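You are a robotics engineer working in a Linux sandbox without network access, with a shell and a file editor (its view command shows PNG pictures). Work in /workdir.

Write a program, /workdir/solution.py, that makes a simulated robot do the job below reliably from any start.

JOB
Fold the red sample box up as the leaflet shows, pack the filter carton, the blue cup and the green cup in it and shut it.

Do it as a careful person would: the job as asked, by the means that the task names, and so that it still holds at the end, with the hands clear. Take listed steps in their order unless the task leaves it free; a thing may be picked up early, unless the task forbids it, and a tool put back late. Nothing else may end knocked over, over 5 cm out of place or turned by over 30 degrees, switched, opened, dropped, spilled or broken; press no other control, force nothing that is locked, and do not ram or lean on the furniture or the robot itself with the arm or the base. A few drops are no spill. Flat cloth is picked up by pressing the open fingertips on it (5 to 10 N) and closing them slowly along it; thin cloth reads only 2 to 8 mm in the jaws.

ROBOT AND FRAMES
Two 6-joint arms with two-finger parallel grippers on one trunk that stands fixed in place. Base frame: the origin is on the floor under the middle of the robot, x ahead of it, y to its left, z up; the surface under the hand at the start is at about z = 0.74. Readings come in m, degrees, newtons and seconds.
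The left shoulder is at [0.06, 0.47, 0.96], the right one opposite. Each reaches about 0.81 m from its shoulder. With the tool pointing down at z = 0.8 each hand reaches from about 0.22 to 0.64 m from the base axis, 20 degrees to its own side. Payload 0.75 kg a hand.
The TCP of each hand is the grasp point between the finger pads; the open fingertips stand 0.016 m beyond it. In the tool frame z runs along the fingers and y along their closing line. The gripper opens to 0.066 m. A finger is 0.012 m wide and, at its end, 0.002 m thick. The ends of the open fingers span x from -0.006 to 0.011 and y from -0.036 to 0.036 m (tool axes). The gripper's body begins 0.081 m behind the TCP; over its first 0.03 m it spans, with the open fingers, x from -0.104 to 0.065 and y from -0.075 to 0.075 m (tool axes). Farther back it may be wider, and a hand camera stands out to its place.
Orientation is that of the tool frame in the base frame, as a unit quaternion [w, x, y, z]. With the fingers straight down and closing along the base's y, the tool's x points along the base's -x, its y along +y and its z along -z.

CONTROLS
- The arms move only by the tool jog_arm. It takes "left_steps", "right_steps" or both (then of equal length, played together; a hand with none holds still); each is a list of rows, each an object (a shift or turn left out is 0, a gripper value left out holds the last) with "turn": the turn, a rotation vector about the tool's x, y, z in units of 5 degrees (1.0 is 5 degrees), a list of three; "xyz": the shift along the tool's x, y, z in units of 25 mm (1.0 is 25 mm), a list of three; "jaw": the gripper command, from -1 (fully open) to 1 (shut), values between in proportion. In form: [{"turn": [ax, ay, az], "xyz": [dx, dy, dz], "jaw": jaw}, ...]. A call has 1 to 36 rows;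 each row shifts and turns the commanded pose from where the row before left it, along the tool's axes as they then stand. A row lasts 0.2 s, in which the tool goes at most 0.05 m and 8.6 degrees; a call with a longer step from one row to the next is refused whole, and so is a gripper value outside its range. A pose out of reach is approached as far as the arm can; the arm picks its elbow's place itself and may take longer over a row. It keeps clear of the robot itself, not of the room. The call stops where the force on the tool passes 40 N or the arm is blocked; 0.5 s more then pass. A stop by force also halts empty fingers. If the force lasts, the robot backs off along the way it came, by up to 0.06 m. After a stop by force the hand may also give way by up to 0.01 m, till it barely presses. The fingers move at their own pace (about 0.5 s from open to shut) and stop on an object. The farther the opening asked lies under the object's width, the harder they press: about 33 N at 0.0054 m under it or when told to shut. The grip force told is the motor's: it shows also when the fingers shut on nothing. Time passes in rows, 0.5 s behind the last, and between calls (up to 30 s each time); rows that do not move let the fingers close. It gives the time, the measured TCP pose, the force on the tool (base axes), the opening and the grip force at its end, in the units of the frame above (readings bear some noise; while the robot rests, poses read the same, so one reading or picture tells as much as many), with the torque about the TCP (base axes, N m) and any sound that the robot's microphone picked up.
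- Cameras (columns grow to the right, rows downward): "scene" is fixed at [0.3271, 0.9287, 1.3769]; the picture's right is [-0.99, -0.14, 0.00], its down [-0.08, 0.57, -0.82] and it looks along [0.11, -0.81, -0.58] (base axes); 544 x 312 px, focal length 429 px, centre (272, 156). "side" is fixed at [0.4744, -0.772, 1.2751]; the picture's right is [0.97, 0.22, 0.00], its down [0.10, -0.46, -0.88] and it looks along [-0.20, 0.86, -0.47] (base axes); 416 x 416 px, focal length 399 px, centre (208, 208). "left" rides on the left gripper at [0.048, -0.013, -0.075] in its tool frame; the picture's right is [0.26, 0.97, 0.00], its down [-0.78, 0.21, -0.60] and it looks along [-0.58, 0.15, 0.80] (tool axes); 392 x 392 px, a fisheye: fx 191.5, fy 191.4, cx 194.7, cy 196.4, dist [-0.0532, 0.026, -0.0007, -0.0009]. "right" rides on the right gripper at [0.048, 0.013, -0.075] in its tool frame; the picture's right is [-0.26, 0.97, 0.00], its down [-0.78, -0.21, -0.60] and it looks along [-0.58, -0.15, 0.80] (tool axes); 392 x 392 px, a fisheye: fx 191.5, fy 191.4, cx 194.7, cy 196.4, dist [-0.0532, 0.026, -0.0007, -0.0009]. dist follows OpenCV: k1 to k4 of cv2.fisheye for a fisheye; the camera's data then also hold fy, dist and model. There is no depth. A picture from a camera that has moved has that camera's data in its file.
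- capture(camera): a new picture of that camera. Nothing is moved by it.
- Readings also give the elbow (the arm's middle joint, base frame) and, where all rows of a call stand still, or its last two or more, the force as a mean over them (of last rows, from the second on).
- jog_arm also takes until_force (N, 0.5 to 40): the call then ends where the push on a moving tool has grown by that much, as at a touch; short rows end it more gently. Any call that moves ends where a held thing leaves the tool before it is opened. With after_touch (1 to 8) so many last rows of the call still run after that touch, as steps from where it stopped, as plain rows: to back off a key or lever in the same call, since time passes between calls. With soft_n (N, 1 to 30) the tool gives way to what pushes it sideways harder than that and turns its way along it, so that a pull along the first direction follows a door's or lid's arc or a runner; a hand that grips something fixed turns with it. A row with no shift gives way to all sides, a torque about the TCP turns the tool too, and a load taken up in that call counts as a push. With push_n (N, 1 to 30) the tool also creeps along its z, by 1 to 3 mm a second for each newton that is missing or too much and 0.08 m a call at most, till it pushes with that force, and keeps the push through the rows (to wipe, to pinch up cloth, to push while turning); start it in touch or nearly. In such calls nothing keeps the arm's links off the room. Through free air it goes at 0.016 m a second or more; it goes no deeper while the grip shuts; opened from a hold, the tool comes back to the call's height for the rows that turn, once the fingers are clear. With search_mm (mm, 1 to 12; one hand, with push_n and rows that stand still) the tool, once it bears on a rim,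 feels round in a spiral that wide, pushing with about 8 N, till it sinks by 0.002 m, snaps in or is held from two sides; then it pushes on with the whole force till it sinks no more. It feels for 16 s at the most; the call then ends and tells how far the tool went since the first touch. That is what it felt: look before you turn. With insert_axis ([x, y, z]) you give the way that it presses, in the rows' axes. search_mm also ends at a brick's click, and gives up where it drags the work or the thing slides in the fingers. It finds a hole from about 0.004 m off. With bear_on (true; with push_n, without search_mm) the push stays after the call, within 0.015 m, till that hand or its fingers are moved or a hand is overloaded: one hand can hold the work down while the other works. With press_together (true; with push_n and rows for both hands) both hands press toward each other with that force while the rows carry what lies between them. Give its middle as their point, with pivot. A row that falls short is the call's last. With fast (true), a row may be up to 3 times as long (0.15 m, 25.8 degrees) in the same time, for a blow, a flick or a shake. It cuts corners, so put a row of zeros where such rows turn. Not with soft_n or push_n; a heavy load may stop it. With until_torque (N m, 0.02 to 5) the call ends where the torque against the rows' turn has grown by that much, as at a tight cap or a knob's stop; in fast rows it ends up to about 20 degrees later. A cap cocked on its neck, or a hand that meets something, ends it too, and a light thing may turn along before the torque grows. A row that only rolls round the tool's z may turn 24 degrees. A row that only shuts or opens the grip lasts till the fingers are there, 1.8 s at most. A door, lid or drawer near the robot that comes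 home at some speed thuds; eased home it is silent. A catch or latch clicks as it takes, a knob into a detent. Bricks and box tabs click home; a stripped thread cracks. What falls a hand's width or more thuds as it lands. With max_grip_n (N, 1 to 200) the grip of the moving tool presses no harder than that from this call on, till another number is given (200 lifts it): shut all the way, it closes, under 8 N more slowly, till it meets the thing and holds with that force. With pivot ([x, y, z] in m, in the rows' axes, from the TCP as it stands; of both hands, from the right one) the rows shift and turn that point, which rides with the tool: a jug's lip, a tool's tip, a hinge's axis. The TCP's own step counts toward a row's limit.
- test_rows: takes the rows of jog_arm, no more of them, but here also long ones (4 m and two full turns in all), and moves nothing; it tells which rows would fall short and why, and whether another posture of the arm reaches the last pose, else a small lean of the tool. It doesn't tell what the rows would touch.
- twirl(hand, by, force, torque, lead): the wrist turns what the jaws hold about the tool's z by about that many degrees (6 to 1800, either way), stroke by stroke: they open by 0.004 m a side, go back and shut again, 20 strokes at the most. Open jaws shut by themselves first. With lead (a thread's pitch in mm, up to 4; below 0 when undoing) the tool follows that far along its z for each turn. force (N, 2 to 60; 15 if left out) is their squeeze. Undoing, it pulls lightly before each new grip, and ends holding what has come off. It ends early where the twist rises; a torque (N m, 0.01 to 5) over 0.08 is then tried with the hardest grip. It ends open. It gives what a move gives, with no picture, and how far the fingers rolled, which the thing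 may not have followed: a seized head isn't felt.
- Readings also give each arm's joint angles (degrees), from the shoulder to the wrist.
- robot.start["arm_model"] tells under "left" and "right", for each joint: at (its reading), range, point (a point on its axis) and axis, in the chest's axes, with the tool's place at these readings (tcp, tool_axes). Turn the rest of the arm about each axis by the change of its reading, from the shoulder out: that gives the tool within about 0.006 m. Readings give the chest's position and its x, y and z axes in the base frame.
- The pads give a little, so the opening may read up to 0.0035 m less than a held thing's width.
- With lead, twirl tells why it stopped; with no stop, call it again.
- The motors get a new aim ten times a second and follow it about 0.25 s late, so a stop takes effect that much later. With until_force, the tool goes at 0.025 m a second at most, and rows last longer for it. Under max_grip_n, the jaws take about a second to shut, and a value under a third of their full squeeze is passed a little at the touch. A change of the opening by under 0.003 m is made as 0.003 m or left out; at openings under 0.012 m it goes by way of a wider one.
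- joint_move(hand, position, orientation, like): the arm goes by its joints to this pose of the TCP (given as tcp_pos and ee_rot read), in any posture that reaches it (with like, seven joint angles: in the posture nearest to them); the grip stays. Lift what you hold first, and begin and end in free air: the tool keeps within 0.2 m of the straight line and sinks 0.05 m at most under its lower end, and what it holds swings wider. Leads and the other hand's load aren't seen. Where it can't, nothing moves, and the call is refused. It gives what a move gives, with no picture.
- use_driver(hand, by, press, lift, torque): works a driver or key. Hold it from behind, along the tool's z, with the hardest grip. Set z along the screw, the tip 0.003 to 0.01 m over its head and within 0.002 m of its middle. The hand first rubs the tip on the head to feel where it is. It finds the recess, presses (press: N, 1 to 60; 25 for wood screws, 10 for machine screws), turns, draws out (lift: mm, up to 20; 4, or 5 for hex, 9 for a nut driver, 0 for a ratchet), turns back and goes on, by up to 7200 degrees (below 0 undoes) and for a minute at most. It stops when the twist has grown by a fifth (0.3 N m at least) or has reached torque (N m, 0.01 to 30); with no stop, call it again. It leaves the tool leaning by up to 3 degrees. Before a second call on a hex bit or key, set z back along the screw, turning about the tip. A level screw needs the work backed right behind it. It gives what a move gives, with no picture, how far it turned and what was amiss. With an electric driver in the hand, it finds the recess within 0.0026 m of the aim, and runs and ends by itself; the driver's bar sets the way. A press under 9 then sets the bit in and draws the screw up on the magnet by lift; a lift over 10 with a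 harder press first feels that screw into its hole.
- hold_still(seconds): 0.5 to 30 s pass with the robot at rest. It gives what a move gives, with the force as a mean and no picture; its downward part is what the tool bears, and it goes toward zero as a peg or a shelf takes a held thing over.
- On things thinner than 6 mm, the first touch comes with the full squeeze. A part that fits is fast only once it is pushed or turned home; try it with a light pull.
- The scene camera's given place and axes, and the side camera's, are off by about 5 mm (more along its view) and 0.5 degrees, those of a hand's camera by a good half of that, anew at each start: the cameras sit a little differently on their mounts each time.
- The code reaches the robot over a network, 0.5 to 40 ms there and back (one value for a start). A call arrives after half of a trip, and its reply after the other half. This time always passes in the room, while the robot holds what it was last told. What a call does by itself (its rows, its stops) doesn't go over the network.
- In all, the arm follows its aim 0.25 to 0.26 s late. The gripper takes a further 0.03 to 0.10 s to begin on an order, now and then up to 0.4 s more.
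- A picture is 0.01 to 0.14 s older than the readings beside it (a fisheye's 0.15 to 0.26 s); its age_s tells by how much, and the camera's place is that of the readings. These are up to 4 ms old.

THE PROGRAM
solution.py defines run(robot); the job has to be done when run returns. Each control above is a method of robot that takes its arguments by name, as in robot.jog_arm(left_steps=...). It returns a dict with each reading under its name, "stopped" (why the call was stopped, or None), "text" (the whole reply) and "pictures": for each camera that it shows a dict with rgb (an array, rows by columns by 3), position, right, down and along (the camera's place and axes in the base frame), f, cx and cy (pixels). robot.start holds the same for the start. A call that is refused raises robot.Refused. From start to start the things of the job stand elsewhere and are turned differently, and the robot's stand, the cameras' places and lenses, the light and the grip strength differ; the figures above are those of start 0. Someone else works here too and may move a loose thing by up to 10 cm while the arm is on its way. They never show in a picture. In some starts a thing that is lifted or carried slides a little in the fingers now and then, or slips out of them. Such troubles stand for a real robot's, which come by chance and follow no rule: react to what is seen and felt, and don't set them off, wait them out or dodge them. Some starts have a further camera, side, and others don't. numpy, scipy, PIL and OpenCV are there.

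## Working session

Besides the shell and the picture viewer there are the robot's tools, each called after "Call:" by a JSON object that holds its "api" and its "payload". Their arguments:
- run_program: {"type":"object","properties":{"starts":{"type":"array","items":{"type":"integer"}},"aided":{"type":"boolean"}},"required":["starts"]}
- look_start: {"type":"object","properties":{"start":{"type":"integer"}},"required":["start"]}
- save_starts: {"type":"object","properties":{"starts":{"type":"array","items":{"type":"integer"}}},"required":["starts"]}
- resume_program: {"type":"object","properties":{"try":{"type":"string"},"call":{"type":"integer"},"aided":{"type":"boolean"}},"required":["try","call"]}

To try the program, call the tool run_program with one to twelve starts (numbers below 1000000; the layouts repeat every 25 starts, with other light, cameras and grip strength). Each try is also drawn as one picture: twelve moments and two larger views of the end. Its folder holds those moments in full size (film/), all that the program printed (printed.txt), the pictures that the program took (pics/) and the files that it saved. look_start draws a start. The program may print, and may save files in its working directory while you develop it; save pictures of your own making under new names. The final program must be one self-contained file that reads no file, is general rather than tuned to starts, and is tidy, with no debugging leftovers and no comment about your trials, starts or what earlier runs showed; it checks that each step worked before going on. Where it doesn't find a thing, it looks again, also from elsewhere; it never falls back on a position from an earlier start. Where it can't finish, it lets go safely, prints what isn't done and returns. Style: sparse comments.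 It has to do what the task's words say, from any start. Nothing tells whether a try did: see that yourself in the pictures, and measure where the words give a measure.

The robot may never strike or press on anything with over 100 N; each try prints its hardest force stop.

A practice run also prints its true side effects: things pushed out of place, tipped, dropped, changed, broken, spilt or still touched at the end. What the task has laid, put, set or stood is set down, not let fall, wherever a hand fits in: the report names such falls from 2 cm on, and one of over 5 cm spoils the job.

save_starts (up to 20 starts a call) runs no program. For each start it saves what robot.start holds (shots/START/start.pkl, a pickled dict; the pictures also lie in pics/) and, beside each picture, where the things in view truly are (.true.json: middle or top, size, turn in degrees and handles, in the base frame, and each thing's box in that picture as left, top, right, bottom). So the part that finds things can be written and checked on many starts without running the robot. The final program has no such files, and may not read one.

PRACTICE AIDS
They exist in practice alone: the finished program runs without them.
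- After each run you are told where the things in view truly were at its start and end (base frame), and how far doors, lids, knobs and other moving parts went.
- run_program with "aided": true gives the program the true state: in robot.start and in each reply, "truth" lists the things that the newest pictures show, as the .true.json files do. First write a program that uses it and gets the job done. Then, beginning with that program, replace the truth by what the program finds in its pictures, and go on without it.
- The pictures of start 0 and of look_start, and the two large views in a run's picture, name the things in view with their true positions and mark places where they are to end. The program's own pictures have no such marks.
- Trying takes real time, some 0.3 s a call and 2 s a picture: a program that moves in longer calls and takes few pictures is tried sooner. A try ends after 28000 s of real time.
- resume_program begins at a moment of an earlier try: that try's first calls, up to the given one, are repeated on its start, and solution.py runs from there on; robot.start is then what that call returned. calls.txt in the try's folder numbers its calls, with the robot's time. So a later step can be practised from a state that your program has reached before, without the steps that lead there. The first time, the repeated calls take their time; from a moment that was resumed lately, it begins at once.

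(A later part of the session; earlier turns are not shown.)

View /workdir/v/m_094.png

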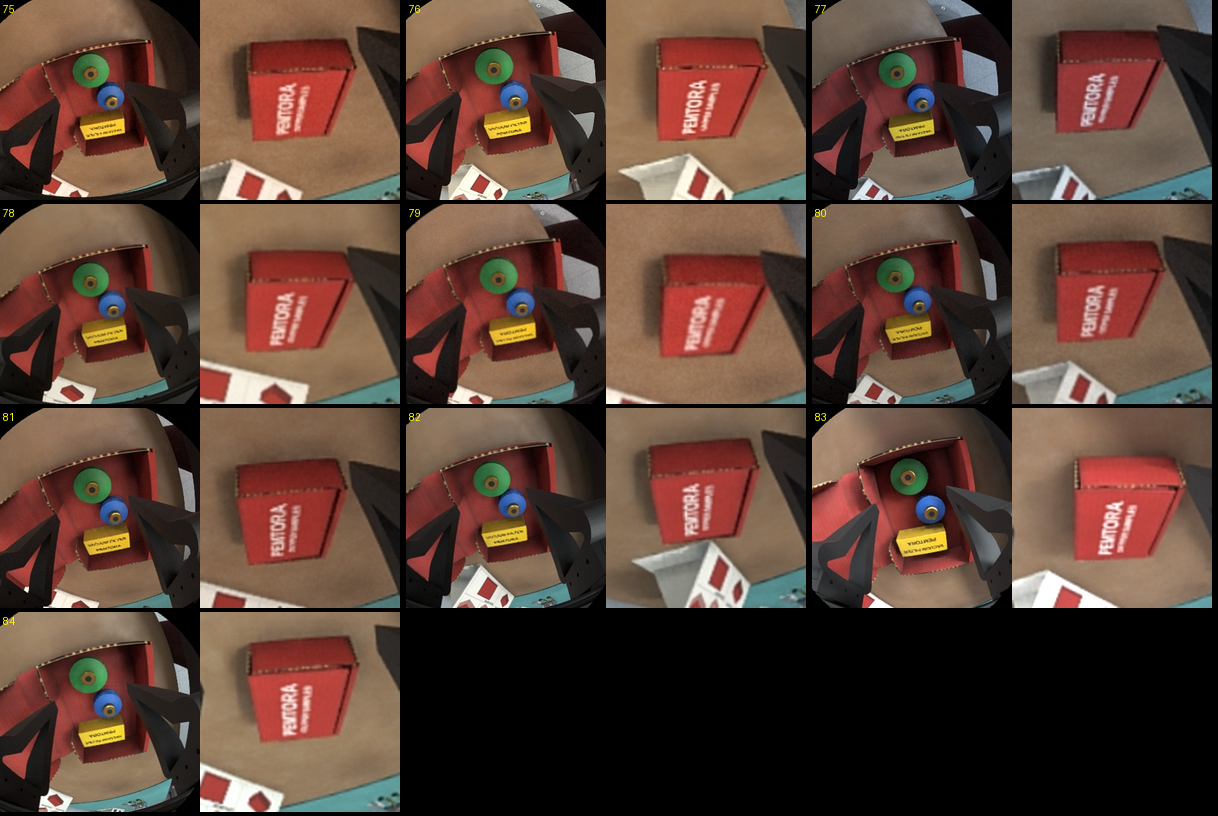

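Call:
{"api": "run_program", "payload": {"starts": [85,86,87,88,89,90,91,92,93,94], "aided": false}}

```text
start 85: the program ran to its end; ended at 1361 s after 875 calls; force stops 0; side effects: none; picture: runs/095_start85/film.png
truly, at the start (base frame, m): red sample box middle [0.333, -0.099, 0.741], turned -103.0 degrees; filter carton middle [0.437, 0.104, 0.755], turned -87.0 degrees; red sample box inside top [0.335, -0.099, 0.743], turned -103.0 degrees; blue cup middle [0.299, -0.312, 0.756], turned -31.0 degrees; green cup middle [0.478, -0.443, 0.754], turned -33.0 degrees; red sample box left side middle [0.359, 0.014, 0.741], turned to 0.0 degrees (shut 90.0, open 0.0); red sample box left front ear middle [0.272, 0.035, 0.741], turned to -0.0 degrees (shut 90.0, open 0.0); red sample box left back ear middle [0.445, -0.006, 0.741], turned to 0.0 degrees (shut 90.0, open 0.0); red sample box front wall middle [0.246, -0.079, 0.741], turned to -0.0 degrees (shut 90.0, open 0.0); red sample box back wall middle [0.419, -0.119, 0.741], turned to -0.0 degrees (shut 90.0, open 0.0); red sample box wall top middle [0.219, -0.072, 0.741], turned to -0.0 degrees (shut 90.0, open 0.0); red sample box inner wall middle [0.193, -0.066, 0.741], turned to -0.0 degrees (shut 90.0, open 0.0); red sample box left lid wing middle [0.527, -0.037, 0.741], turned to 0.0 degrees (shut 90.0, open 0.0); red sample box lid middle [0.501, -0.138, 0.741], turned to -0.0 degrees (shut 90.0, open 0.0); red sample box right side middle [0.306, -0.212, 0.741], turned to 0.0 degrees (shut 90.0, open 0.0); red sample box right front ear middle [0.219, -0.191, 0.741], turned to -0.0 degrees (shut 90.0, open 0.0)
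truly, at the end (base frame, m): red sample box right lid wing middle [0.355, -0.132, 0.773], turned to 87.8 degrees (shut 90.0, open 0.0); red sample box right side middle [0.349, -0.133, 0.766], turned to 89.6 degrees (shut 90.0, open 0.0); red sample box lid middle [0.403, -0.059, 0.791], turned to 92.1 degrees (shut 90.0, open 0.0); red sample box back wall middle [0.453, -0.089, 0.766], turned to 87.3 degrees (shut 90.0, open 0.0); red sample box wall top middle [0.345, -0.023, 0.791], turned to 88.0 degrees (shut 90.0, open 0.0); red sample box lid flap middle [0.352, -0.027, 0.772], turned to 87.5 degrees (shut 90.0, open 0.0); red sample box inner wall middle [0.349, -0.025, 0.767], turned to 91.2 degrees (shut 90.0, open 0.0); red sample box front wall middle [0.342, -0.021, 0.766], turned to 89.4 degrees (shut 90.0, open 0.0); box leaflet middle [0.642, 0.251, 0.873], turned -107.0 degrees; red sample box left side middle [0.445, 0.023, 0.766], turned to 89.6 degrees (shut 90.0, open 0.0)
truly, parts that move: red sample box left side turns from 90 (shut) to 0 (open) degrees: 0 at the start, 0 to 142.3 on the way, 89.6 at the end; red sample box left front ear turns from 90 (shut) to 0 (open) degrees: -0 at the start, -17.3 to 145.7 on the way, 89.6 at the end; red sample box left back ear turns from 90 (shut) to 0 (open) degrees: 0 at the start, -17.2 to 145.9 on the way, 90 at the end; red sample box front wall turns from 90 (shut) to 0 (open) degrees: -0 at the start, -0 to 91.1 on the way, 89.4 at the end; red sample box back wall turns from 90 (shut) to 0 (open) degrees: -0 at the start, -1.4 to 90.6 on the way, 87.3 at the end; red sample box wall top turns from 90 (shut) to 0 (open) degrees: -0 at the start, -0.1 to 97.5 on the way, 88 at the end; red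 sample box inner wall turns from 90 (shut) to 0 (open) degrees: -0 at the start, -0.1 to 110.8 on the way, 91.2 at the end; red sample box left lid wing turns from 90 (shut) to 0 (open) degrees: 0 at the start, 0 to 143.2 on the way, 87.8 at the end
The box is folded, packed and shut.

start 86: the program ran to its end; ended at 1346 s after 873 calls; force stops 0; side effects: none; picture: runs/095_start86/film.png
truly, at the start (base frame, m): red sample box middle [0.35, -0.018, 0.741], turned -94.0 degrees; filter carton middle [0.524, 0.239, 0.755], turned -31.0 degrees; red sample box inside top [0.351, -0.018, 0.743], turned -94.0 degrees; blue cup middle [0.42, -0.37, 0.756], turned -25.0 degrees; green cup middle [0.538, -0.251, 0.754], turned 62.0 degrees; red sample box left side middle [0.357, 0.098, 0.741], turned to 0.0 degrees (shut 90.0, open 0.0); red sample box left front ear middle [0.267, 0.103, 0.741], turned to -0.0 degrees (shut 90.0, open 0.0); red sample box front wall middle [0.261, -0.012, 0.741], turned to -0.0 degrees (shut 90.0, open 0.0); red sample box left back ear middle [0.445, 0.092, 0.741], turned to 0.0 degrees (shut 90.0, open 0.0); red sample box back wall middle [0.438, -0.024, 0.741], turned to -0.0 degrees (shut 90.0, open 0.0); red sample box wall top middle [0.233, -0.011, 0.741], turned to -0.0 degrees (shut 90.0, open 0.0); red sample box inner wall middle [0.206, -0.009, 0.741], turned to -0.0 degrees (shut 90.0, open 0.0); red sample box right side middle [0.342, -0.134, 0.741], turned to 0.0 degrees (shut 90.0, open 0.0); red sample box left lid wing middle [0.531, 0.076, 0.741], turned to 0.0 degrees (shut 90.0, open 0.0); red sample box lid middle [0.522, -0.029, 0.741], turned to -0.0 degrees (shut 90.0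, open 0.0); red sample box right front ear middle [0.253, -0.128, 0.741], turned to -0.0 degrees (shut 90.0, open 0.0)
truly, at the end (base frame, m): red sample box right lid wing middle [0.347, -0.124, 0.772], turned to 87.8 degrees (shut 90.0, open 0.0); red sample box right side middle [0.341, -0.124, 0.766], turned to 89.5 degrees (shut 90.0, open 0.0); red sample box lid middle [0.403, -0.056, 0.79], turned to 93.2 degrees (shut 90.0, open 0.0); red sample box back wall middle [0.449, -0.092, 0.766], turned to 87.4 degrees (shut 90.0, open 0.0); red sample box wall top middle [0.349, -0.014, 0.791], turned to 87.5 degrees (shut 90.0, open 0.0); red sample box inner wall middle [0.352, -0.017, 0.767], turned to 91.6 degrees (shut 90.0, open 0.0); red sample box front wall middle [0.346, -0.012, 0.766], turned to 89.4 degrees (shut 90.0, open 0.0); red sample box left side middle [0.453, 0.021, 0.766], turned to 89.5 degrees (shut 90.0, open 0.0)
truly, parts that move: red sample box left side turns from 90 (shut) to 0 (open) degrees: 0 at the start, -0.1 to 141.8 on the way, 89.5 at the end; red sample box left front ear turns from 90 (shut) to 0 (open) degrees: -0 at the start, -15 to 146.4 on the way, 89.6 at the end; red sample box front wall turns from 90 (shut) to 0 (open) degrees: -0 at the start, -0 to 91.1 on the way, 89.4 at the end; red sample box left back ear turns from 90 (shut) to 0 (open) degrees: 0 at the start, -15 to 145.6 on the way, 89.7 at the end; red sample box back wall turns from 90 (shut) to 0 (open) degrees: -0 at the start, -1.7 to 90.5 on the way, 87.4 at the end; red sample box wall top turns from 90 (shut) to 0 (open) degrees: -0 at the start, -0.1 to 97.5 on the way, 87.5 at the end; red sample box inner wall turns from 90 (shut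) to 0 (open) degrees: -0 at the start, -0.1 to 109.2 on the way, 91.6 at the end; red sample box right side turns from 90 (shut) to 0 (open) degrees: 0 at the start, 0 to 141.8 on the way, 89.5 at the end
The box is folded, packed and shut.

start 87: the program ran to its end; ended at 1305 s after 861 calls; force stops 0; side effects: none; picture: runs/095_start87/film.png
truly, at the start (base frame, m): red sample box middle [0.273, -0.142, 0.741], turned -73.0 degrees; filter carton middle [0.328, 0.147, 0.755], turned -89.0 degrees; red sample box inside top [0.274, -0.141, 0.743], turned -73.0 degrees; blue cup middle [0.498, -0.306, 0.756], turned -31.0 degrees; green cup middle [0.382, -0.339, 0.754], turned 172.0 degrees; red sample box left back ear middle [0.324, -0.005, 0.741], turned to 0.0 degrees (shut 90.0, open 0.0); red sample box left lid wing middle [0.41, 0.009, 0.741], turned to 0.0 degrees (shut 90.0, open 0.0); red sample box left side middle [0.239, -0.03, 0.741], turned to 0.0 degrees (shut 90.0, open 0.0); red sample box back wall middle [0.358, -0.116, 0.741], turned to -0.0 degrees (shut 90.0, open 0.0); red sample box lid middle [0.438, -0.092, 0.741], turned to -0.0 degrees (shut 90.0, open 0.0); red sample box right back ear middle [0.39, -0.227, 0.741], turned to 0.0 degrees (shut 90.0, open 0.0); red sample box right side middle [0.306, -0.253, 0.741], turned to 0.0 degrees (shut 90.0, open 0.0); red sample box lid flap middle [0.513, -0.07, 0.741], turned to 0.0 degrees (shut 90.0, open 0.0); red sample box right lid wing middle [0.47, -0.192, 0.741], turned to 0.0 degrees (shut 90.0, open 0.0); red sample box right front ear middle [0.22, -0.278, 0.741], turned to -0.0 degrees (shut 90.0, open 0.0); red sample box left front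 ear middle [0.153, -0.056, 0.741], turned to -0.0 degrees (shut 90.0, open 0.0)
truly, at the end (base frame, m): red sample box right lid wing middle [0.359, -0.132, 0.773], turned to 87.8 degrees (shut 90.0, open 0.0); red sample box right side middle [0.353, -0.133, 0.766], turned to 89.4 degrees (shut 90.0, open 0.0); red sample box lid middle [0.407, -0.058, 0.791], turned to 92.3 degrees (shut 90.0, open 0.0); red sample box wall top middle [0.348, -0.023, 0.791], turned to 88.5 degrees (shut 90.0, open 0.0); red sample box back wall middle [0.456, -0.088, 0.766], turned to 87.4 degrees (shut 90.0, open 0.0); red sample box lid flap middle [0.355, -0.027, 0.771], turned to 87.3 degrees (shut 90.0, open 0.0); red sample box inner wall middle [0.351, -0.025, 0.767], turned to 90.7 degrees (shut 90.0, open 0.0); red sample box front wall middle [0.345, -0.021, 0.766], turned to 89.4 degrees (shut 90.0, open 0.0); red sample box left side middle [0.448, 0.024, 0.766], turned to 89.4 degrees (shut 90.0, open 0.0); red sample box left lid wing middle [0.449, 0.019, 0.773], turned to 87.8 degrees (shut 90.0, open 0.0); box leaflet middle [0.691, 0.246, 0.873], turned -87.0 degrees
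truly, parts that move: red sample box left back ear turns from 90 (shut) to 0 (open) degrees: 0 at the start, -14.5 to 145.6 on the way, 89.6 at the end; red sample box left lid wing turns from 90 (shut) to 0 (open) degrees: 0 at the start, 0 to 143.2 on the way, 87.8 at the end; red sample box left side turns from 90 (shut) to 0 (open) degrees: 0 at the start, 0 to 141.5 on the way, 89.4 at the end; red sample box back wall turns from 90 (shut) to 0 (open) degrees: -0 at the start, -0.6 to 90.5 on the way, 87.4 at the end; red sample box lid turns from 90 (shut) to 0 (open) degrees: -0 at the start, -0.1 to 92.3 on the way, 92.3 at the end; red sample box right back ear turns from 90 (shut) to 0 (open) degrees: 0 at the start, -17 to 145.4 on the way, 89.4 at the end; red sample box right side turns from 90 (shut) to 0 (open) degrees: 0 at the start, 0 to 142.2 on the way, 89.4 at the end; red sample box lid flap turns from 90 (shut) to 0 (open) degrees: 0 at the start, -3.5 to 128.6 on the way, 87.3 at the end
The box is folded, packed and shut.

start 88: the program ran to its end; ended at 1387 s after 890 calls; force stops 1, the hardest at 40 N; side effects: none; picture: runs/095_start88/film.png
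truly, at the start (base frame, m): red sample box middle [0.293, -0.046, 0.741], turned -93.0 degrees; filter carton middle [0.366, 0.231, 0.755], turned -150.0 degrees; red sample box inside top [0.295, -0.046, 0.743], turned -93.0 degrees; blue cup middle [0.408, -0.249, 0.756], turned -79.0 degrees; green cup middle [0.336, -0.307, 0.754], turned 94.0 degrees; red sample box right lid wing middle [0.462, -0.161, 0.741], turned to 0.0 degrees (shut 90.0, open 0.0); red sample box right back ear middle [0.375, -0.167, 0.741], turned to 0.0 degrees (shut 90.0, open 0.0); red sample box left side middle [0.3, 0.07, 0.741], turned to 0.0 degrees (shut 90.0, open 0.0); red sample box left front ear middle [0.21, 0.075, 0.741], turned to -0.0 degrees (shut 90.0, open 0.0); red sample box left back ear middle [0.388, 0.065, 0.741], turned to 0.0 degrees (shut 90.0, open 0.0); red sample box front wall middle [0.204, -0.041, 0.741], turned to -0.0 degrees (shut 90.0, open 0.0); red sample box right side middle [0.286, -0.162, 0.741], turned to 0.0 degrees (shut 90.0, open 0.0); red sample box back wall middle [0.382, -0.051, 0.741], turned to -0.0 degrees (shut 90.0, open 0.0); red sample box wall top middle [0.177, -0.039, 0.741], turned to -0.0 degrees (shut 90.0, open 0.0); red sample box lid middle [0.465, -0.056, 0.741], turned to -0.0 degrees (shut 90.0, open 0.0); red sample box inner wall middle [0.149, -0.037, 0.741], turned to -0.0 degrees (shut 90.0, open 0.0)
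truly, at the end (base frame, m): red sample box right lid wing middle [0.346, -0.126, 0.774], turned to 87.8 degrees (shut 90.0, open 0.0); red sample box right side middle [0.341, -0.127, 0.766], turned to 89.5 degrees (shut 90.0, open 0.0); red sample box lid middle [0.4, -0.056, 0.792], turned to 91.6 degrees (shut 90.0, open 0.0); red sample box back wall middle [0.447, -0.09, 0.766], turned to 87.3 degrees (shut 90.0, open 0.0); red sample box wall top middle [0.344, -0.017, 0.791], turned to 88.2 degrees (shut 90.0, open 0.0); red sample box lid flap middle [0.351, -0.022, 0.773], turned to 87.9 degrees (shut 90.0, open 0.0); red sample box inner wall middle [0.347, -0.019, 0.767], turned to 90.9 degrees (shut 90.0, open 0.0); red sample box front wall middle [0.341, -0.015, 0.766], turned to 89.4 degrees (shut 90.0, open 0.0); red sample box left side middle [0.447, 0.023, 0.766], turned to 89.5 degrees (shut 90.0, open 0.0)
truly, parts that move: red sample box right lid wing turns from 90 (shut) to 0 (open) degrees: 0 at the start, 0 to 144.5 on the way, 87.8 at the end; red sample box right back ear turns from 90 (shut) to 0 (open) degrees: 0 at the start, -18.6 to 145.4 on the way, 89.4 at the end; red sample box left side turns from 90 (shut) to 0 (open) degrees: 0 at the start, 0 to 140.9 on the way, 89.5 at the end; red sample box left front ear turns from 90 (shut) to 0 (open) degrees: -0 at the start, -13.1 to 146.3 on the way, 89.6 at the end; red sample box left back ear turns from 90 (shut) to 0 (open) degrees: 0 at the start, -13.1 to 144.9 on the way, 89.6 at the end; red sample box front wall turns from 90 (shut) to 0 (open) degrees: -0 at the start, -0 to 91.1 on the way, 89.4 at the end; red sample box right side turns from 90 (shut) to 0 (open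) degrees: 0 at the start, 0 to 142.8 on the way, 89.5 at the end; red sample box back wall turns from 90 (shut) to 0 (open) degrees: -0 at the start, -1.5 to 90.5 on the way, 87.3 at the end
The box is folded, packed and shut.

start 89: the program ran to its end; ended at 1304 s after 841 calls; force stops 0; side effects: none; picture: runs/095_start89/film.png
truly, at the start (base frame, m): red sample box middle [0.312, 0.016, 0.741], turned -60.0 degrees; filter carton middle [0.391, 0.333, 0.755], turned -8.0 degrees; red sample box inside top [0.314, 0.017, 0.743], turned -60.0 degrees; blue cup middle [0.534, -0.143, 0.756], turned 27.0 degrees; green cup middle [0.4, -0.311, 0.754], turned 168.0 degrees; red sample box left lid wing middle [0.412, 0.194, 0.741], turned to 0.0 degrees (shut 90.0, open 0.0); red sample box left back ear middle [0.331, 0.16, 0.741], turned to 0.0 degrees (shut 90.0, open 0.0); red sample box right front ear middle [0.292, -0.13, 0.741], turned to -0.0 degrees (shut 90.0, open 0.0); red sample box right side middle [0.37, -0.085, 0.741], turned to 0.0 degrees (shut 90.0, open 0.0); red sample box lid middle [0.461, 0.102, 0.741], turned to -0.0 degrees (shut 90.0, open 0.0); red sample box back wall middle [0.389, 0.06, 0.741], turned to -0.0 degrees (shut 90.0, open 0.0); red sample box left side middle [0.254, 0.116, 0.741], turned to 0.0 degrees (shut 90.0, open 0.0); red sample box right back ear middle [0.446, -0.041, 0.741], turned to 0.0 degrees (shut 90.0, open 0.0); red sample box lid flap middle [0.53, 0.141, 0.741], turned to 0.0 degrees (shut 90.0, open 0.0); red sample box front wall middle [0.235, -0.028, 0.741], turned to -0.0 degrees (shut 90.0, open 0.0); red sample box wall top middle [0.211, -0.042, 0.741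], turned to -0.0 degrees (shut 90.0, open 0.0)
truly, at the end (base frame, m): red sample box right lid wing middle [0.362, -0.135, 0.772], turned to 87.8 degrees (shut 90.0, open 0.0); red sample box right side middle [0.357, -0.137, 0.766], turned to 89.3 degrees (shut 90.0, open 0.0); red sample box lid middle [0.409, -0.062, 0.79], turned to 91.5 degrees (shut 90.0, open 0.0); red sample box wall top middle [0.352, -0.027, 0.791], turned to 88.3 degrees (shut 90.0, open 0.0); red sample box back wall middle [0.459, -0.092, 0.766], turned to 89.2 degrees (shut 90.0, open 0.0); red sample box inner wall middle [0.355, -0.029, 0.767], turned to 90.8 degrees (shut 90.0, open 0.0); red sample box front wall middle [0.349, -0.025, 0.766], turned to 89.4 degrees (shut 90.0, open 0.0); box leaflet middle [0.618, 0.385, 0.873], turned -76.0 degrees; red sample box left side middle [0.452, 0.02, 0.766], turned to 89.3 degrees (shut 90.0, open 0.0)
truly, parts that move: red sample box left lid wing turns from 90 (shut) to 0 (open) degrees: 0 at the start, 0 to 143 on the way, 87.8 at the end; red sample box left back ear turns from 90 (shut) to 0 (open) degrees: 0 at the start, -17.1 to 146 on the way, 89.5 at the end; red sample box right front ear turns from 90 (shut) to 0 (open) degrees: -0 at the start, -14 to 145.9 on the way, 89.6 at the end; red sample box right side turns from 90 (shut) to 0 (open) degrees: 0 at the start, 0 to 141.3 on the way, 89.3 at the end; red sample box lid turns from 90 (shut) to 0 (open) degrees: -0 at the start, -0.3 to 91.5 on the way, 91.5 at the end; red sample box back wall turns from 90 (shut) to 0 (open) degrees: -0 at the start, -2.4 to 90.5 on the way, 89.2 at the end; red sample box left side turns from 90 (shut) to 0 (open) degrees: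 0 at the start, 0 to 142.3 on the way, 89.3 at the end; red sample box right back ear turns from 90 (shut) to 0 (open) degrees: 0 at the start, -14 to 145.3 on the way, 89.5 at the end
The box is folded, packed and shut.

start 90: the program ran to its end; ended at 1397 s after 901 calls; force stops 1, the hardest at 40 N; side effects: none; picture: runs/095_start90/film.png
truly, at the start (base frame, m): red sample box middle [0.324, -0.195, 0.741], turned -88.0 degrees; filter carton middle [0.332, 0.134, 0.755], turned 5.0 degrees; red sample box inside top [0.325, -0.195, 0.743], turned -88.0 degrees; blue cup middle [0.357, -0.458, 0.756], turned 68.0 degrees; green cup middle [0.274, -0.422, 0.754], turned -115.0 degrees; red sample box right side middle [0.327, -0.311, 0.741], turned to 0.0 degrees (shut 90.0, open 0.0); red sample box right front ear middle [0.237, -0.313, 0.741], turned to -0.0 degrees (shut 90.0, open 0.0); red sample box right back ear middle [0.415, -0.308, 0.741], turned to 0.0 degrees (shut 90.0, open 0.0); red sample box left side middle [0.321, -0.079, 0.741], turned to 0.0 degrees (shut 90.0, open 0.0); red sample box left front ear middle [0.231, -0.081, 0.741], turned to -0.0 degrees (shut 90.0, open 0.0); red sample box front wall middle [0.235, -0.197, 0.741], turned to -0.0 degrees (shut 90.0, open 0.0); red sample box wall top middle [0.207, -0.198, 0.741], turned to -0.0 degrees (shut 90.0, open 0.0); red sample box left back ear middle [0.409, -0.077, 0.741], turned to 0.0 degrees (shut 90.0, open 0.0); red sample box back wall middle [0.413, -0.193, 0.741], turned to -0.0 degrees (shut 90.0, open 0.0); red sample box inner wall middle [0.18, -0.199, 0.741], turned to -0.0 degrees (shut 90.0, open 0.0); red sample box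 right lid wing middle [0.502, -0.295, 0.741], turned to 0.0 degrees (shut 90.0, open 0.0)
truly, at the end (base frame, m): red sample box right lid wing middle [0.343, -0.128, 0.773], turned to 87.8 degrees (shut 90.0, open 0.0); red sample box right side middle [0.338, -0.128, 0.766], turned to 89.6 degrees (shut 90.0, open 0.0); red sample box lid middle [0.4, -0.06, 0.791], turned to 92.0 degrees (shut 90.0, open 0.0); red sample box back wall middle [0.446, -0.096, 0.766], turned to 87.4 degrees (shut 90.0, open 0.0); red sample box wall top middle [0.346, -0.018, 0.791], turned to 87.2 degrees (shut 90.0, open 0.0); red sample box lid flap middle [0.353, -0.023, 0.772], turned to 87.6 degrees (shut 90.0, open 0.0); red sample box inner wall middle [0.349, -0.021, 0.767], turned to 92.0 degrees (shut 90.0, open 0.0); red sample box front wall middle [0.344, -0.016, 0.766], turned to 89.4 degrees (shut 90.0, open 0.0); red sample box left side middle [0.451, 0.016, 0.766], turned to 89.6 degrees (shut 90.0, open 0.0); box leaflet middle [0.678, 0.181, 0.873], turned -88.0 degrees
truly, parts that move: red sample box right side turns from 90 (shut) to 0 (open) degrees: 0 at the start, 0 to 140.5 on the way, 89.6 at the end; red sample box right front ear turns from 90 (shut) to 0 (open) degrees: -0 at the start, -12.4 to 145.3 on the way, 89.6 at the end; red sample box right back ear turns from 90 (shut) to 0 (open) degrees: 0 at the start, -12.4 to 145.3 on the way, 89.4 at the end; red sample box left side turns from 90 (shut) to 0 (open) degrees: 0 at the start, 0 to 140.6 on the way, 89.6 at the end; red sample box left front ear turns from 90 (shut) to 0 (open) degrees: -0 at the start, -12.7 to 145.6 on the way, 89.6 at the end; red sample box front wall turns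 from 90 (shut) to 0 (open) degrees: -0 at the start, -0 to 91.8 on the way, 89.4 at the end; red sample box wall top turns from 90 (shut) to 0 (open) degrees: -0 at the start, -0 to 97.6 on the way, 87.2 at the end; red sample box left back ear turns from 90 (shut) to 0 (open) degrees: 0 at the start, -12.6 to 145 on the way, 90 at the end
The box is folded, packed and shut.

start 91: the program ran to its end; ended at 1301 s after 844 calls; force stops 0; side effects: none; picture: runs/095_start91/film.png
truly, at the start (base frame, m): red sample box middle [0.33, -0.122, 0.741], turned -81.0 degrees; filter carton middle [0.444, 0.082, 0.755], turned -11.0 degrees; red sample box inside top [0.332, -0.122, 0.743], turned -81.0 degrees; blue cup middle [0.31, -0.314, 0.756], turned 90.0 degrees; green cup middle [0.435, -0.364, 0.754], turned 155.0 degrees; red sample box left side middle [0.311, -0.007, 0.741], turned to 0.0 degrees (shut 90.0, open 0.0); red sample box left front ear middle [0.223, -0.022, 0.741], turned to -0.0 degrees (shut 90.0, open 0.0); red sample box left back ear middle [0.398, 0.007, 0.741], turned to 0.0 degrees (shut 90.0, open 0.0); red sample box right side middle [0.349, -0.236, 0.741], turned to 0.0 degrees (shut 90.0, open 0.0); red sample box right front ear middle [0.26, -0.251, 0.741], turned to -0.0 degrees (shut 90.0, open 0.0); red sample box front wall middle [0.243, -0.136, 0.741], turned to -0.0 degrees (shut 90.0, open 0.0); red sample box wall top middle [0.215, -0.141, 0.741], turned to -0.0 degrees (shut 90.0, open 0.0); red sample box right back ear middle [0.436, -0.222, 0.741], turned to 0.0 degrees (shut 90.0, open 0.0); red sample box back wall middle [0.418, -0.107, 0.741], turned to -0.0 degrees (shut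 90.0, open 0.0); red sample box inner wall middle [0.188, -0.145, 0.741], turned to -0.0 degrees (shut 90.0, open 0.0); red sample box left lid wing middle [0.486, 0.01, 0.741], turned to 0.0 degrees (shut 90.0, open 0.0)
truly, at the end (base frame, m): red sample box right lid wing middle [0.357, -0.132, 0.773], turned to 87.8 degrees (shut 90.0, open 0.0); red sample box right side middle [0.351, -0.133, 0.766], turned to 89.5 degrees (shut 90.0, open 0.0); red sample box lid middle [0.403, -0.057, 0.791], turned to 92.2 degrees (shut 90.0, open 0.0); red sample box wall top middle [0.344, -0.023, 0.791], turned to 88.3 degrees (shut 90.0, open 0.0); red sample box back wall middle [0.453, -0.086, 0.766], turned to 87.4 degrees (shut 90.0, open 0.0); red sample box lid flap middle [0.351, -0.027, 0.771], turned to 87.4 degrees (shut 90.0, open 0.0); red sample box inner wall middle [0.347, -0.025, 0.767], turned to 90.9 degrees (shut 90.0, open 0.0); red sample box front wall middle [0.341, -0.022, 0.766], turned to 89.4 degrees (shut 90.0, open 0.0); red sample box left side middle [0.442, 0.026, 0.766], turned to 89.5 degrees (shut 90.0, open 0.0)
truly, parts that move: red sample box left side turns from 90 (shut) to 0 (open) degrees: 0 at the start, -0.1 to 140.9 on the way, 89.5 at the end; red sample box left front ear turns from 90 (shut) to 0 (open) degrees: -0 at the start, -13.2 to 146.1 on the way, 89.6 at the end; red sample box left back ear turns from 90 (shut) to 0 (open) degrees: 0 at the start, -13.2 to 145.1 on the way, 90 at the end; red sample box right side turns from 90 (shut) to 0 (open) degrees: 0 at the start, 0 to 140.9 on the way, 89.5 at the end; red sample box right front ear turns from 90 (shut) to 0 (open) degrees: -0 at the start, -13.2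 to 145.7 on the way, 89.6 at the end; red sample box front wall turns from 90 (shut) to 0 (open) degrees: -0 at the start, -0 to 91.3 on the way, 89.4 at the end; red sample box wall top turns from 90 (shut) to 0 (open) degrees: -0 at the start, -0.1 to 97.6 on the way, 88.3 at the end; red sample box right back ear turns from 90 (shut) to 0 (open) degrees: 0 at the start, -13.2 to 144.9 on the way, 89.4 at the end
The box is folded, packed and shut.

start 92: the program ran to its end; ended at 1435 s after 915 calls; force stops 1, the hardest at 40 N; side effects: none; picture: runs/095_start92/film.png
truly, at the start (base frame, m): red sample box middle [0.287, -0.014, 0.741], turned -127.0 degrees; filter carton middle [0.304, 0.259, 0.755], turned 11.0 degrees; red sample box inside top [0.288, -0.015, 0.743], turned -127.0 degrees; blue cup middle [0.313, -0.257, 0.756], turned 82.0 degrees; green cup middle [0.386, -0.293, 0.754], turned -172.0 degrees; red sample box left side middle [0.357, 0.079, 0.741], turned to 0.0 degrees (shut 90.0, open 0.0); red sample box left front ear middle [0.286, 0.133, 0.741], turned to -0.0 degrees (shut 90.0, open 0.0); red sample box left back ear middle [0.427, 0.025, 0.741], turned to 0.0 degrees (shut 90.0, open 0.0); red sample box front wall middle [0.216, 0.04, 0.741], turned to -0.0 degrees (shut 90.0, open 0.0); red sample box wall top middle [0.194, 0.057, 0.741], turned to -0.0 degrees (shut 90.0, open 0.0); red sample box back wall middle [0.358, -0.068, 0.741], turned to -0.0 degrees (shut 90.0, open 0.0); red sample box inner wall middle [0.172, 0.073, 0.741], turned to -0.0 degrees (shut 90.0, open 0.0); red sample box right back ear middle [0.287, -0.16, 0.741], turned to 0.0 degrees (shut 90.0, open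 0.0); red sample box right lid wing middle [0.363, -0.204, 0.741], turned to 0.0 degrees (shut 90.0, open 0.0); red sample box left lid wing middle [0.49, -0.036, 0.741], turned to 0.0 degrees (shut 90.0, open 0.0); red sample box right side middle [0.217, -0.107, 0.741], turned to 0.0 degrees (shut 90.0, open 0.0)
truly, at the end (base frame, m): red sample box right lid wing middle [0.358, -0.123, 0.775], turned to 87.7 degrees (shut 90.0, open 0.0); red sample box right side middle [0.352, -0.124, 0.766], turned to 89.3 degrees (shut 90.0, open 0.0); red sample box lid middle [0.407, -0.05, 0.793], turned to 90.5 degrees (shut 90.0, open 0.0); red sample box back wall middle [0.456, -0.081, 0.766], turned to 87.2 degrees (shut 90.0, open 0.0); red sample box wall top middle [0.349, -0.014, 0.791], turned to 87.8 degrees (shut 90.0, open 0.0); red sample box lid flap middle [0.356, -0.019, 0.775], turned to 88.8 degrees (shut 90.0, open 0.0); red sample box front wall middle [0.346, -0.013, 0.766], turned to 89.4 degrees (shut 90.0, open 0.0); red sample box left side middle [0.449, 0.032, 0.766], turned to 89.3 degrees (shut 90.0, open 0.0); box leaflet middle [0.671, 0.343, 0.873], turned -96.0 degrees
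truly, parts that move: red sample box left side turns from 90 (shut) to 0 (open) degrees: 0 at the start, 0 to 141.9 on the way, 89.3 at the end; red sample box left front ear turns from 90 (shut) to 0 (open) degrees: -0 at the start, -15.6 to 145.4 on the way, 89.6 at the end; red sample box left back ear turns from 90 (shut) to 0 (open) degrees: 0 at the start, -15.5 to 145.3 on the way, 89.6 at the end; red sample box front wall turns from 90 (shut) to 0 (open) degrees: -0 at the start, -0 to 91.1 on the way, 89.4 at the end; red sample box wall top turns from 90 (shut) to 0 (open) degrees: -0 at the start, -0.1 to 97.9 on the way, 87.8 at the end; red sample box back wall turns from 90 (shut) to 0 (open) degrees: -0 at the start, -1.3 to 90.5 on the way, 87.2 at the end; red sample box inner wall turns from 90 (shut) to 0 (open) degrees: -0 at the start, -0.1 to 109.7 on the way, 91.4 at the end; red sample box right back ear turns from 90 (shut) to 0 (open) degrees: 0 at the start, -19 to 145.5 on the way, 89.4 at the end
The box is folded, packed and shut.

start 93: the program ran to its end; ended at 1499 s after 965 calls; force stops 1, the hardest at 40 N; side effects: none; picture: runs/095_start93/film.png
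truly, at the start (base frame, m): red sample box middle [0.366, -0.175, 0.741], turned -93.0 degrees; filter carton middle [0.568, 0.049, 0.755], turned 95.0 degrees; red sample box inside top [0.368, -0.175, 0.743], turned -93.0 degrees; blue cup middle [0.299, -0.4, 0.756], turned 51.0 degrees; green cup middle [0.56, -0.389, 0.754], turned -72.0 degrees; red sample box right front ear middle [0.27, -0.287, 0.741], turned to -0.0 degrees (shut 90.0, open 0.0); red sample box right side middle [0.36, -0.291, 0.741], turned to 0.0 degrees (shut 90.0, open 0.0); red sample box left front ear middle [0.282, -0.055, 0.741], turned to -0.0 degrees (shut 90.0, open 0.0); red sample box left side middle [0.372, -0.059, 0.741], turned to 0.0 degrees (shut 90.0, open 0.0); red sample box right back ear middle [0.448, -0.295, 0.741], turned to 0.0 degrees (shut 90.0, open 0.0); red sample box front wall middle [0.277, -0.171, 0.741], turned to -0.0 degrees (shut 90.0, open 0.0); red sample box wall top middle [0.25, -0.17, 0.741], turned to -0.0 degrees (shut 90.0, open 0.0); red sample box inner wall middle [0.222, -0.168, 0.741], turned to -0.0 degrees (shut 90.0, open 0.0); red sample box left back ear middle [0.46, -0.064, 0.741], turned to 0.0 degrees (shut 90.0, open 0.0); red sample box back wall middle [0.455, -0.18, 0.741], turned to -0.0 degrees (shut 90.0, open 0.0); red sample box right lid wing middle [0.536, -0.289, 0.741], turned to 0.0 degrees (shut 90.0, open 0.0)
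truly, at the end (base frame, m): red sample box right lid wing middle [0.343, -0.126, 0.773], turned to 87.8 degrees (shut 90.0, open 0.0); red sample box right side middle [0.337, -0.126, 0.766], turned to 89.4 degrees (shut 90.0, open 0.0); red sample box lid middle [0.399, -0.058, 0.791], turned to 92.2 degrees (shut 90.0, open 0.0); red sample box back wall middle [0.445, -0.094, 0.766], turned to 87.4 degrees (shut 90.0, open 0.0); red sample box wall top middle [0.345, -0.016, 0.791], turned to 88.1 degrees (shut 90.0, open 0.0); red sample box lid flap middle [0.352, -0.021, 0.771], turned to 87.3 degrees (shut 90.0, open 0.0); red sample box inner wall middle [0.348, -0.019, 0.767], turned to 91.1 degrees (shut 90.0, open 0.0); red sample box front wall middle [0.342, -0.014, 0.766], turned to 89.4 degrees (shut 90.0, open 0.0); red sample box left side middle [0.449, 0.019, 0.766], turned to 89.4 degrees (shut 90.0, open 0.0); red sample box left lid wing middle [0.45, 0.013, 0.773], turned to 87.8 degrees (shut 90.0, open 0.0)
truly, parts that move: red sample box right front ear turns from 90 (shut) to 0 (open) degrees: -0 at the start, -13.5 to 144.9 on the way, 89.6 at the end; red sample box right side turns from 90 (shut) to 0 (open) degrees: 0 at the start, 0 to 141 on the way, 89.4 at the end; red sample box left front ear turns from 90 (shut) to 0 (open) degrees: -0 at the start, -13.6 to 146.2 on the way, 89.6 at the end; red sample box left side turns from 90 (shut) to 0 (open) degrees: 0 at the start, -0.1 to 141.1 on the way, 89.4 at the end; red sample box right back ear turns from 90 (shut) to 0 (open) degrees: 0 at the start, -13.5 to 145.7 on the way, 89.4 at the end; red sample box front wall turns from 90 (shut) to 0 (open) degrees: -0 at the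 start, -0 to 91.7 on the way, 89.4 at the end; red sample box wall top turns from 90 (shut) to 0 (open) degrees: -0 at the start, -0.1 to 97.5 on the way, 88.1 at the end; red sample box inner wall turns from 90 (shut) to 0 (open) degrees: -0 at the start, -0 to 110 on the way, 91.1 at the end
The box is folded, packed and shut.

start 94: the program ran to its end; ended at 1373 s after 876 calls; force stops 0; side effects: none; picture: runs/095_start94/film.png
truly, at the start (base frame, m): red sample box middle [0.318, -0.126, 0.741], turned -85.0 degrees; filter carton middle [0.31, 0.127, 0.755], turned 139.0 degrees; red sample box inside top [0.32, -0.126, 0.743], turned -85.0 degrees; blue cup middle [0.265, -0.326, 0.756], turned -129.0 degrees; green cup middle [0.383, -0.316, 0.754], turned -175.0 degrees; red sample box left side middle [0.309, -0.01, 0.741], turned to 0.0 degrees (shut 90.0, open 0.0); red sample box left front ear middle [0.219, -0.018, 0.741], turned to -0.0 degrees (shut 90.0, open 0.0); red sample box front wall middle [0.229, -0.133, 0.741], turned to -0.0 degrees (shut 90.0, open 0.0); red sample box left back ear middle [0.397, -0.004, 0.741], turned to 0.0 degrees (shut 90.0, open 0.0); red sample box wall top middle [0.202, -0.135, 0.741], turned to -0.0 degrees (shut 90.0, open 0.0); red sample box inner wall middle [0.174, -0.138, 0.741], turned to -0.0 degrees (shut 90.0, open 0.0); red sample box back wall middle [0.406, -0.119, 0.741], turned to -0.0 degrees (shut 90.0, open 0.0); red sample box right side middle [0.327, -0.242, 0.741], turned to 0.0 degrees (shut 90.0, open 0.0); red sample box left lid wing middle [0.484, -0.008, 0.741], turned to 0.0 degrees (shut 90.0, open 0.0); red sample box right front ear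 middle [0.237, -0.249, 0.741], turned to -0.0 degrees (shut 90.0, open 0.0); red sample box lid middle [0.49, -0.113, 0.741], turned to -0.0 degrees (shut 90.0, open 0.0)
truly, at the end (base frame, m): red sample box right lid wing middle [0.34, -0.127, 0.773], turned to 87.8 degrees (shut 90.0, open 0.0); red sample box right side middle [0.334, -0.128, 0.766], turned to 89.4 degrees (shut 90.0, open 0.0); red sample box lid middle [0.396, -0.059, 0.791], turned to 91.9 degrees (shut 90.0, open 0.0); red sample box back wall middle [0.442, -0.095, 0.766], turned to 87.3 degrees (shut 90.0, open 0.0); red sample box wall top middle [0.342, -0.018, 0.791], turned to 88.4 degrees (shut 90.0, open 0.0); box leaflet middle [0.605, 0.265, 0.873], turned -95.0 degrees; red sample box lid flap middle [0.349, -0.023, 0.772], turned to 87.6 degrees (shut 90.0, open 0.0); red sample box inner wall middle [0.345, -0.02, 0.767], turned to 90.7 degrees (shut 90.0, open 0.0); red sample box front wall middle [0.339, -0.016, 0.766], turned to 89.4 degrees (shut 90.0, open 0.0); red sample box left side middle [0.446, 0.018, 0.766], turned to 89.4 degrees (shut 90.0, open 0.0); red sample box left lid wing middle [0.447, 0.012, 0.773], turned to 87.8 degrees (shut 90.0, open 0.0)
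truly, parts that move: red sample box left side turns from 90 (shut) to 0 (open) degrees: 0 at the start, 0 to 140.8 on the way, 89.4 at the end; red sample box left front ear turns from 90 (shut) to 0 (open) degrees: -0 at the start, -12.9 to 146.3 on the way, 89.6 at the end; red sample box front wall turns from 90 (shut) to 0 (open) degrees: -0 at the start, -0 to 91.4 on the way, 89.4 at the end; red sample box left back ear turns from 90 (shut) to 0 (open) degrees: 0 at the start, -12.9 to 145.3 on the way, 89.6 at the end; red sample box wall top turns from 90 (shut) to 0 (open) degrees: -0 at the start, -0 to 97.6 on the way, 88.4 at the end; red sample box inner wall turns from 90 (shut) to 0 (open) degrees: -0 at the start, -0 to 109 on the way, 90.7 at the end; red sample box back wall turns from 90 (shut) to 0 (open) degrees: -0 at the start, -1.3 to 90.5 on the way, 87.3 at the end; red sample box right side turns from 90 (shut) to 0 (open) degrees: 0 at the start, -0.1 to 141.4 on the way, 89.4 at the end
The box is folded, packed and shut.
```

```bash
cd /workdir && ./M 095 && for d in runs/094_start82 runs/095_start88 runs/095_start90 runs/095_start92 runs/095_start93; do echo $d; grep -n joint_move $d/calls.txt | tr '\n' ';'; echo; done; echo; grep -n joint_move runs/095_start89/calls.txt | tr '\n' ';'
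```

```text
runs/094_start82
1:1 1.9 s joint_move;2:2 2.7 s joint_move;245:245 355.8 s joint_move;249:249 363.7 s joint_move;256:256 378.6 s joint_move;599:599 958.9 s joint_move;
runs/095_start88
1:1 2.0 s joint_move;2:2 2.7 s joint_move;270:270 385.3 s joint_move;274:274 393.0 s joint_move;
runs/095_start90
1:1 1.9 s joint_move;2:2 2.7 s joint_move;227:227 332.4 s joint_move;231:231 340.8 s joint_move;
runs/095_start92
1:1 2.0 s joint_move;2:2 2.7 s joint_move;248:248 362.3 s joint_move;252:252 370.9 s joint_move;
runs/095_start93
1:1 1.9 s joint_move;2:2 2.7 s joint_move;344:344 478.2 s joint_move;348:348 486.6 s joint_move;

1:1 1.9 s joint_move;2:2 2.6 s joint_move;
```

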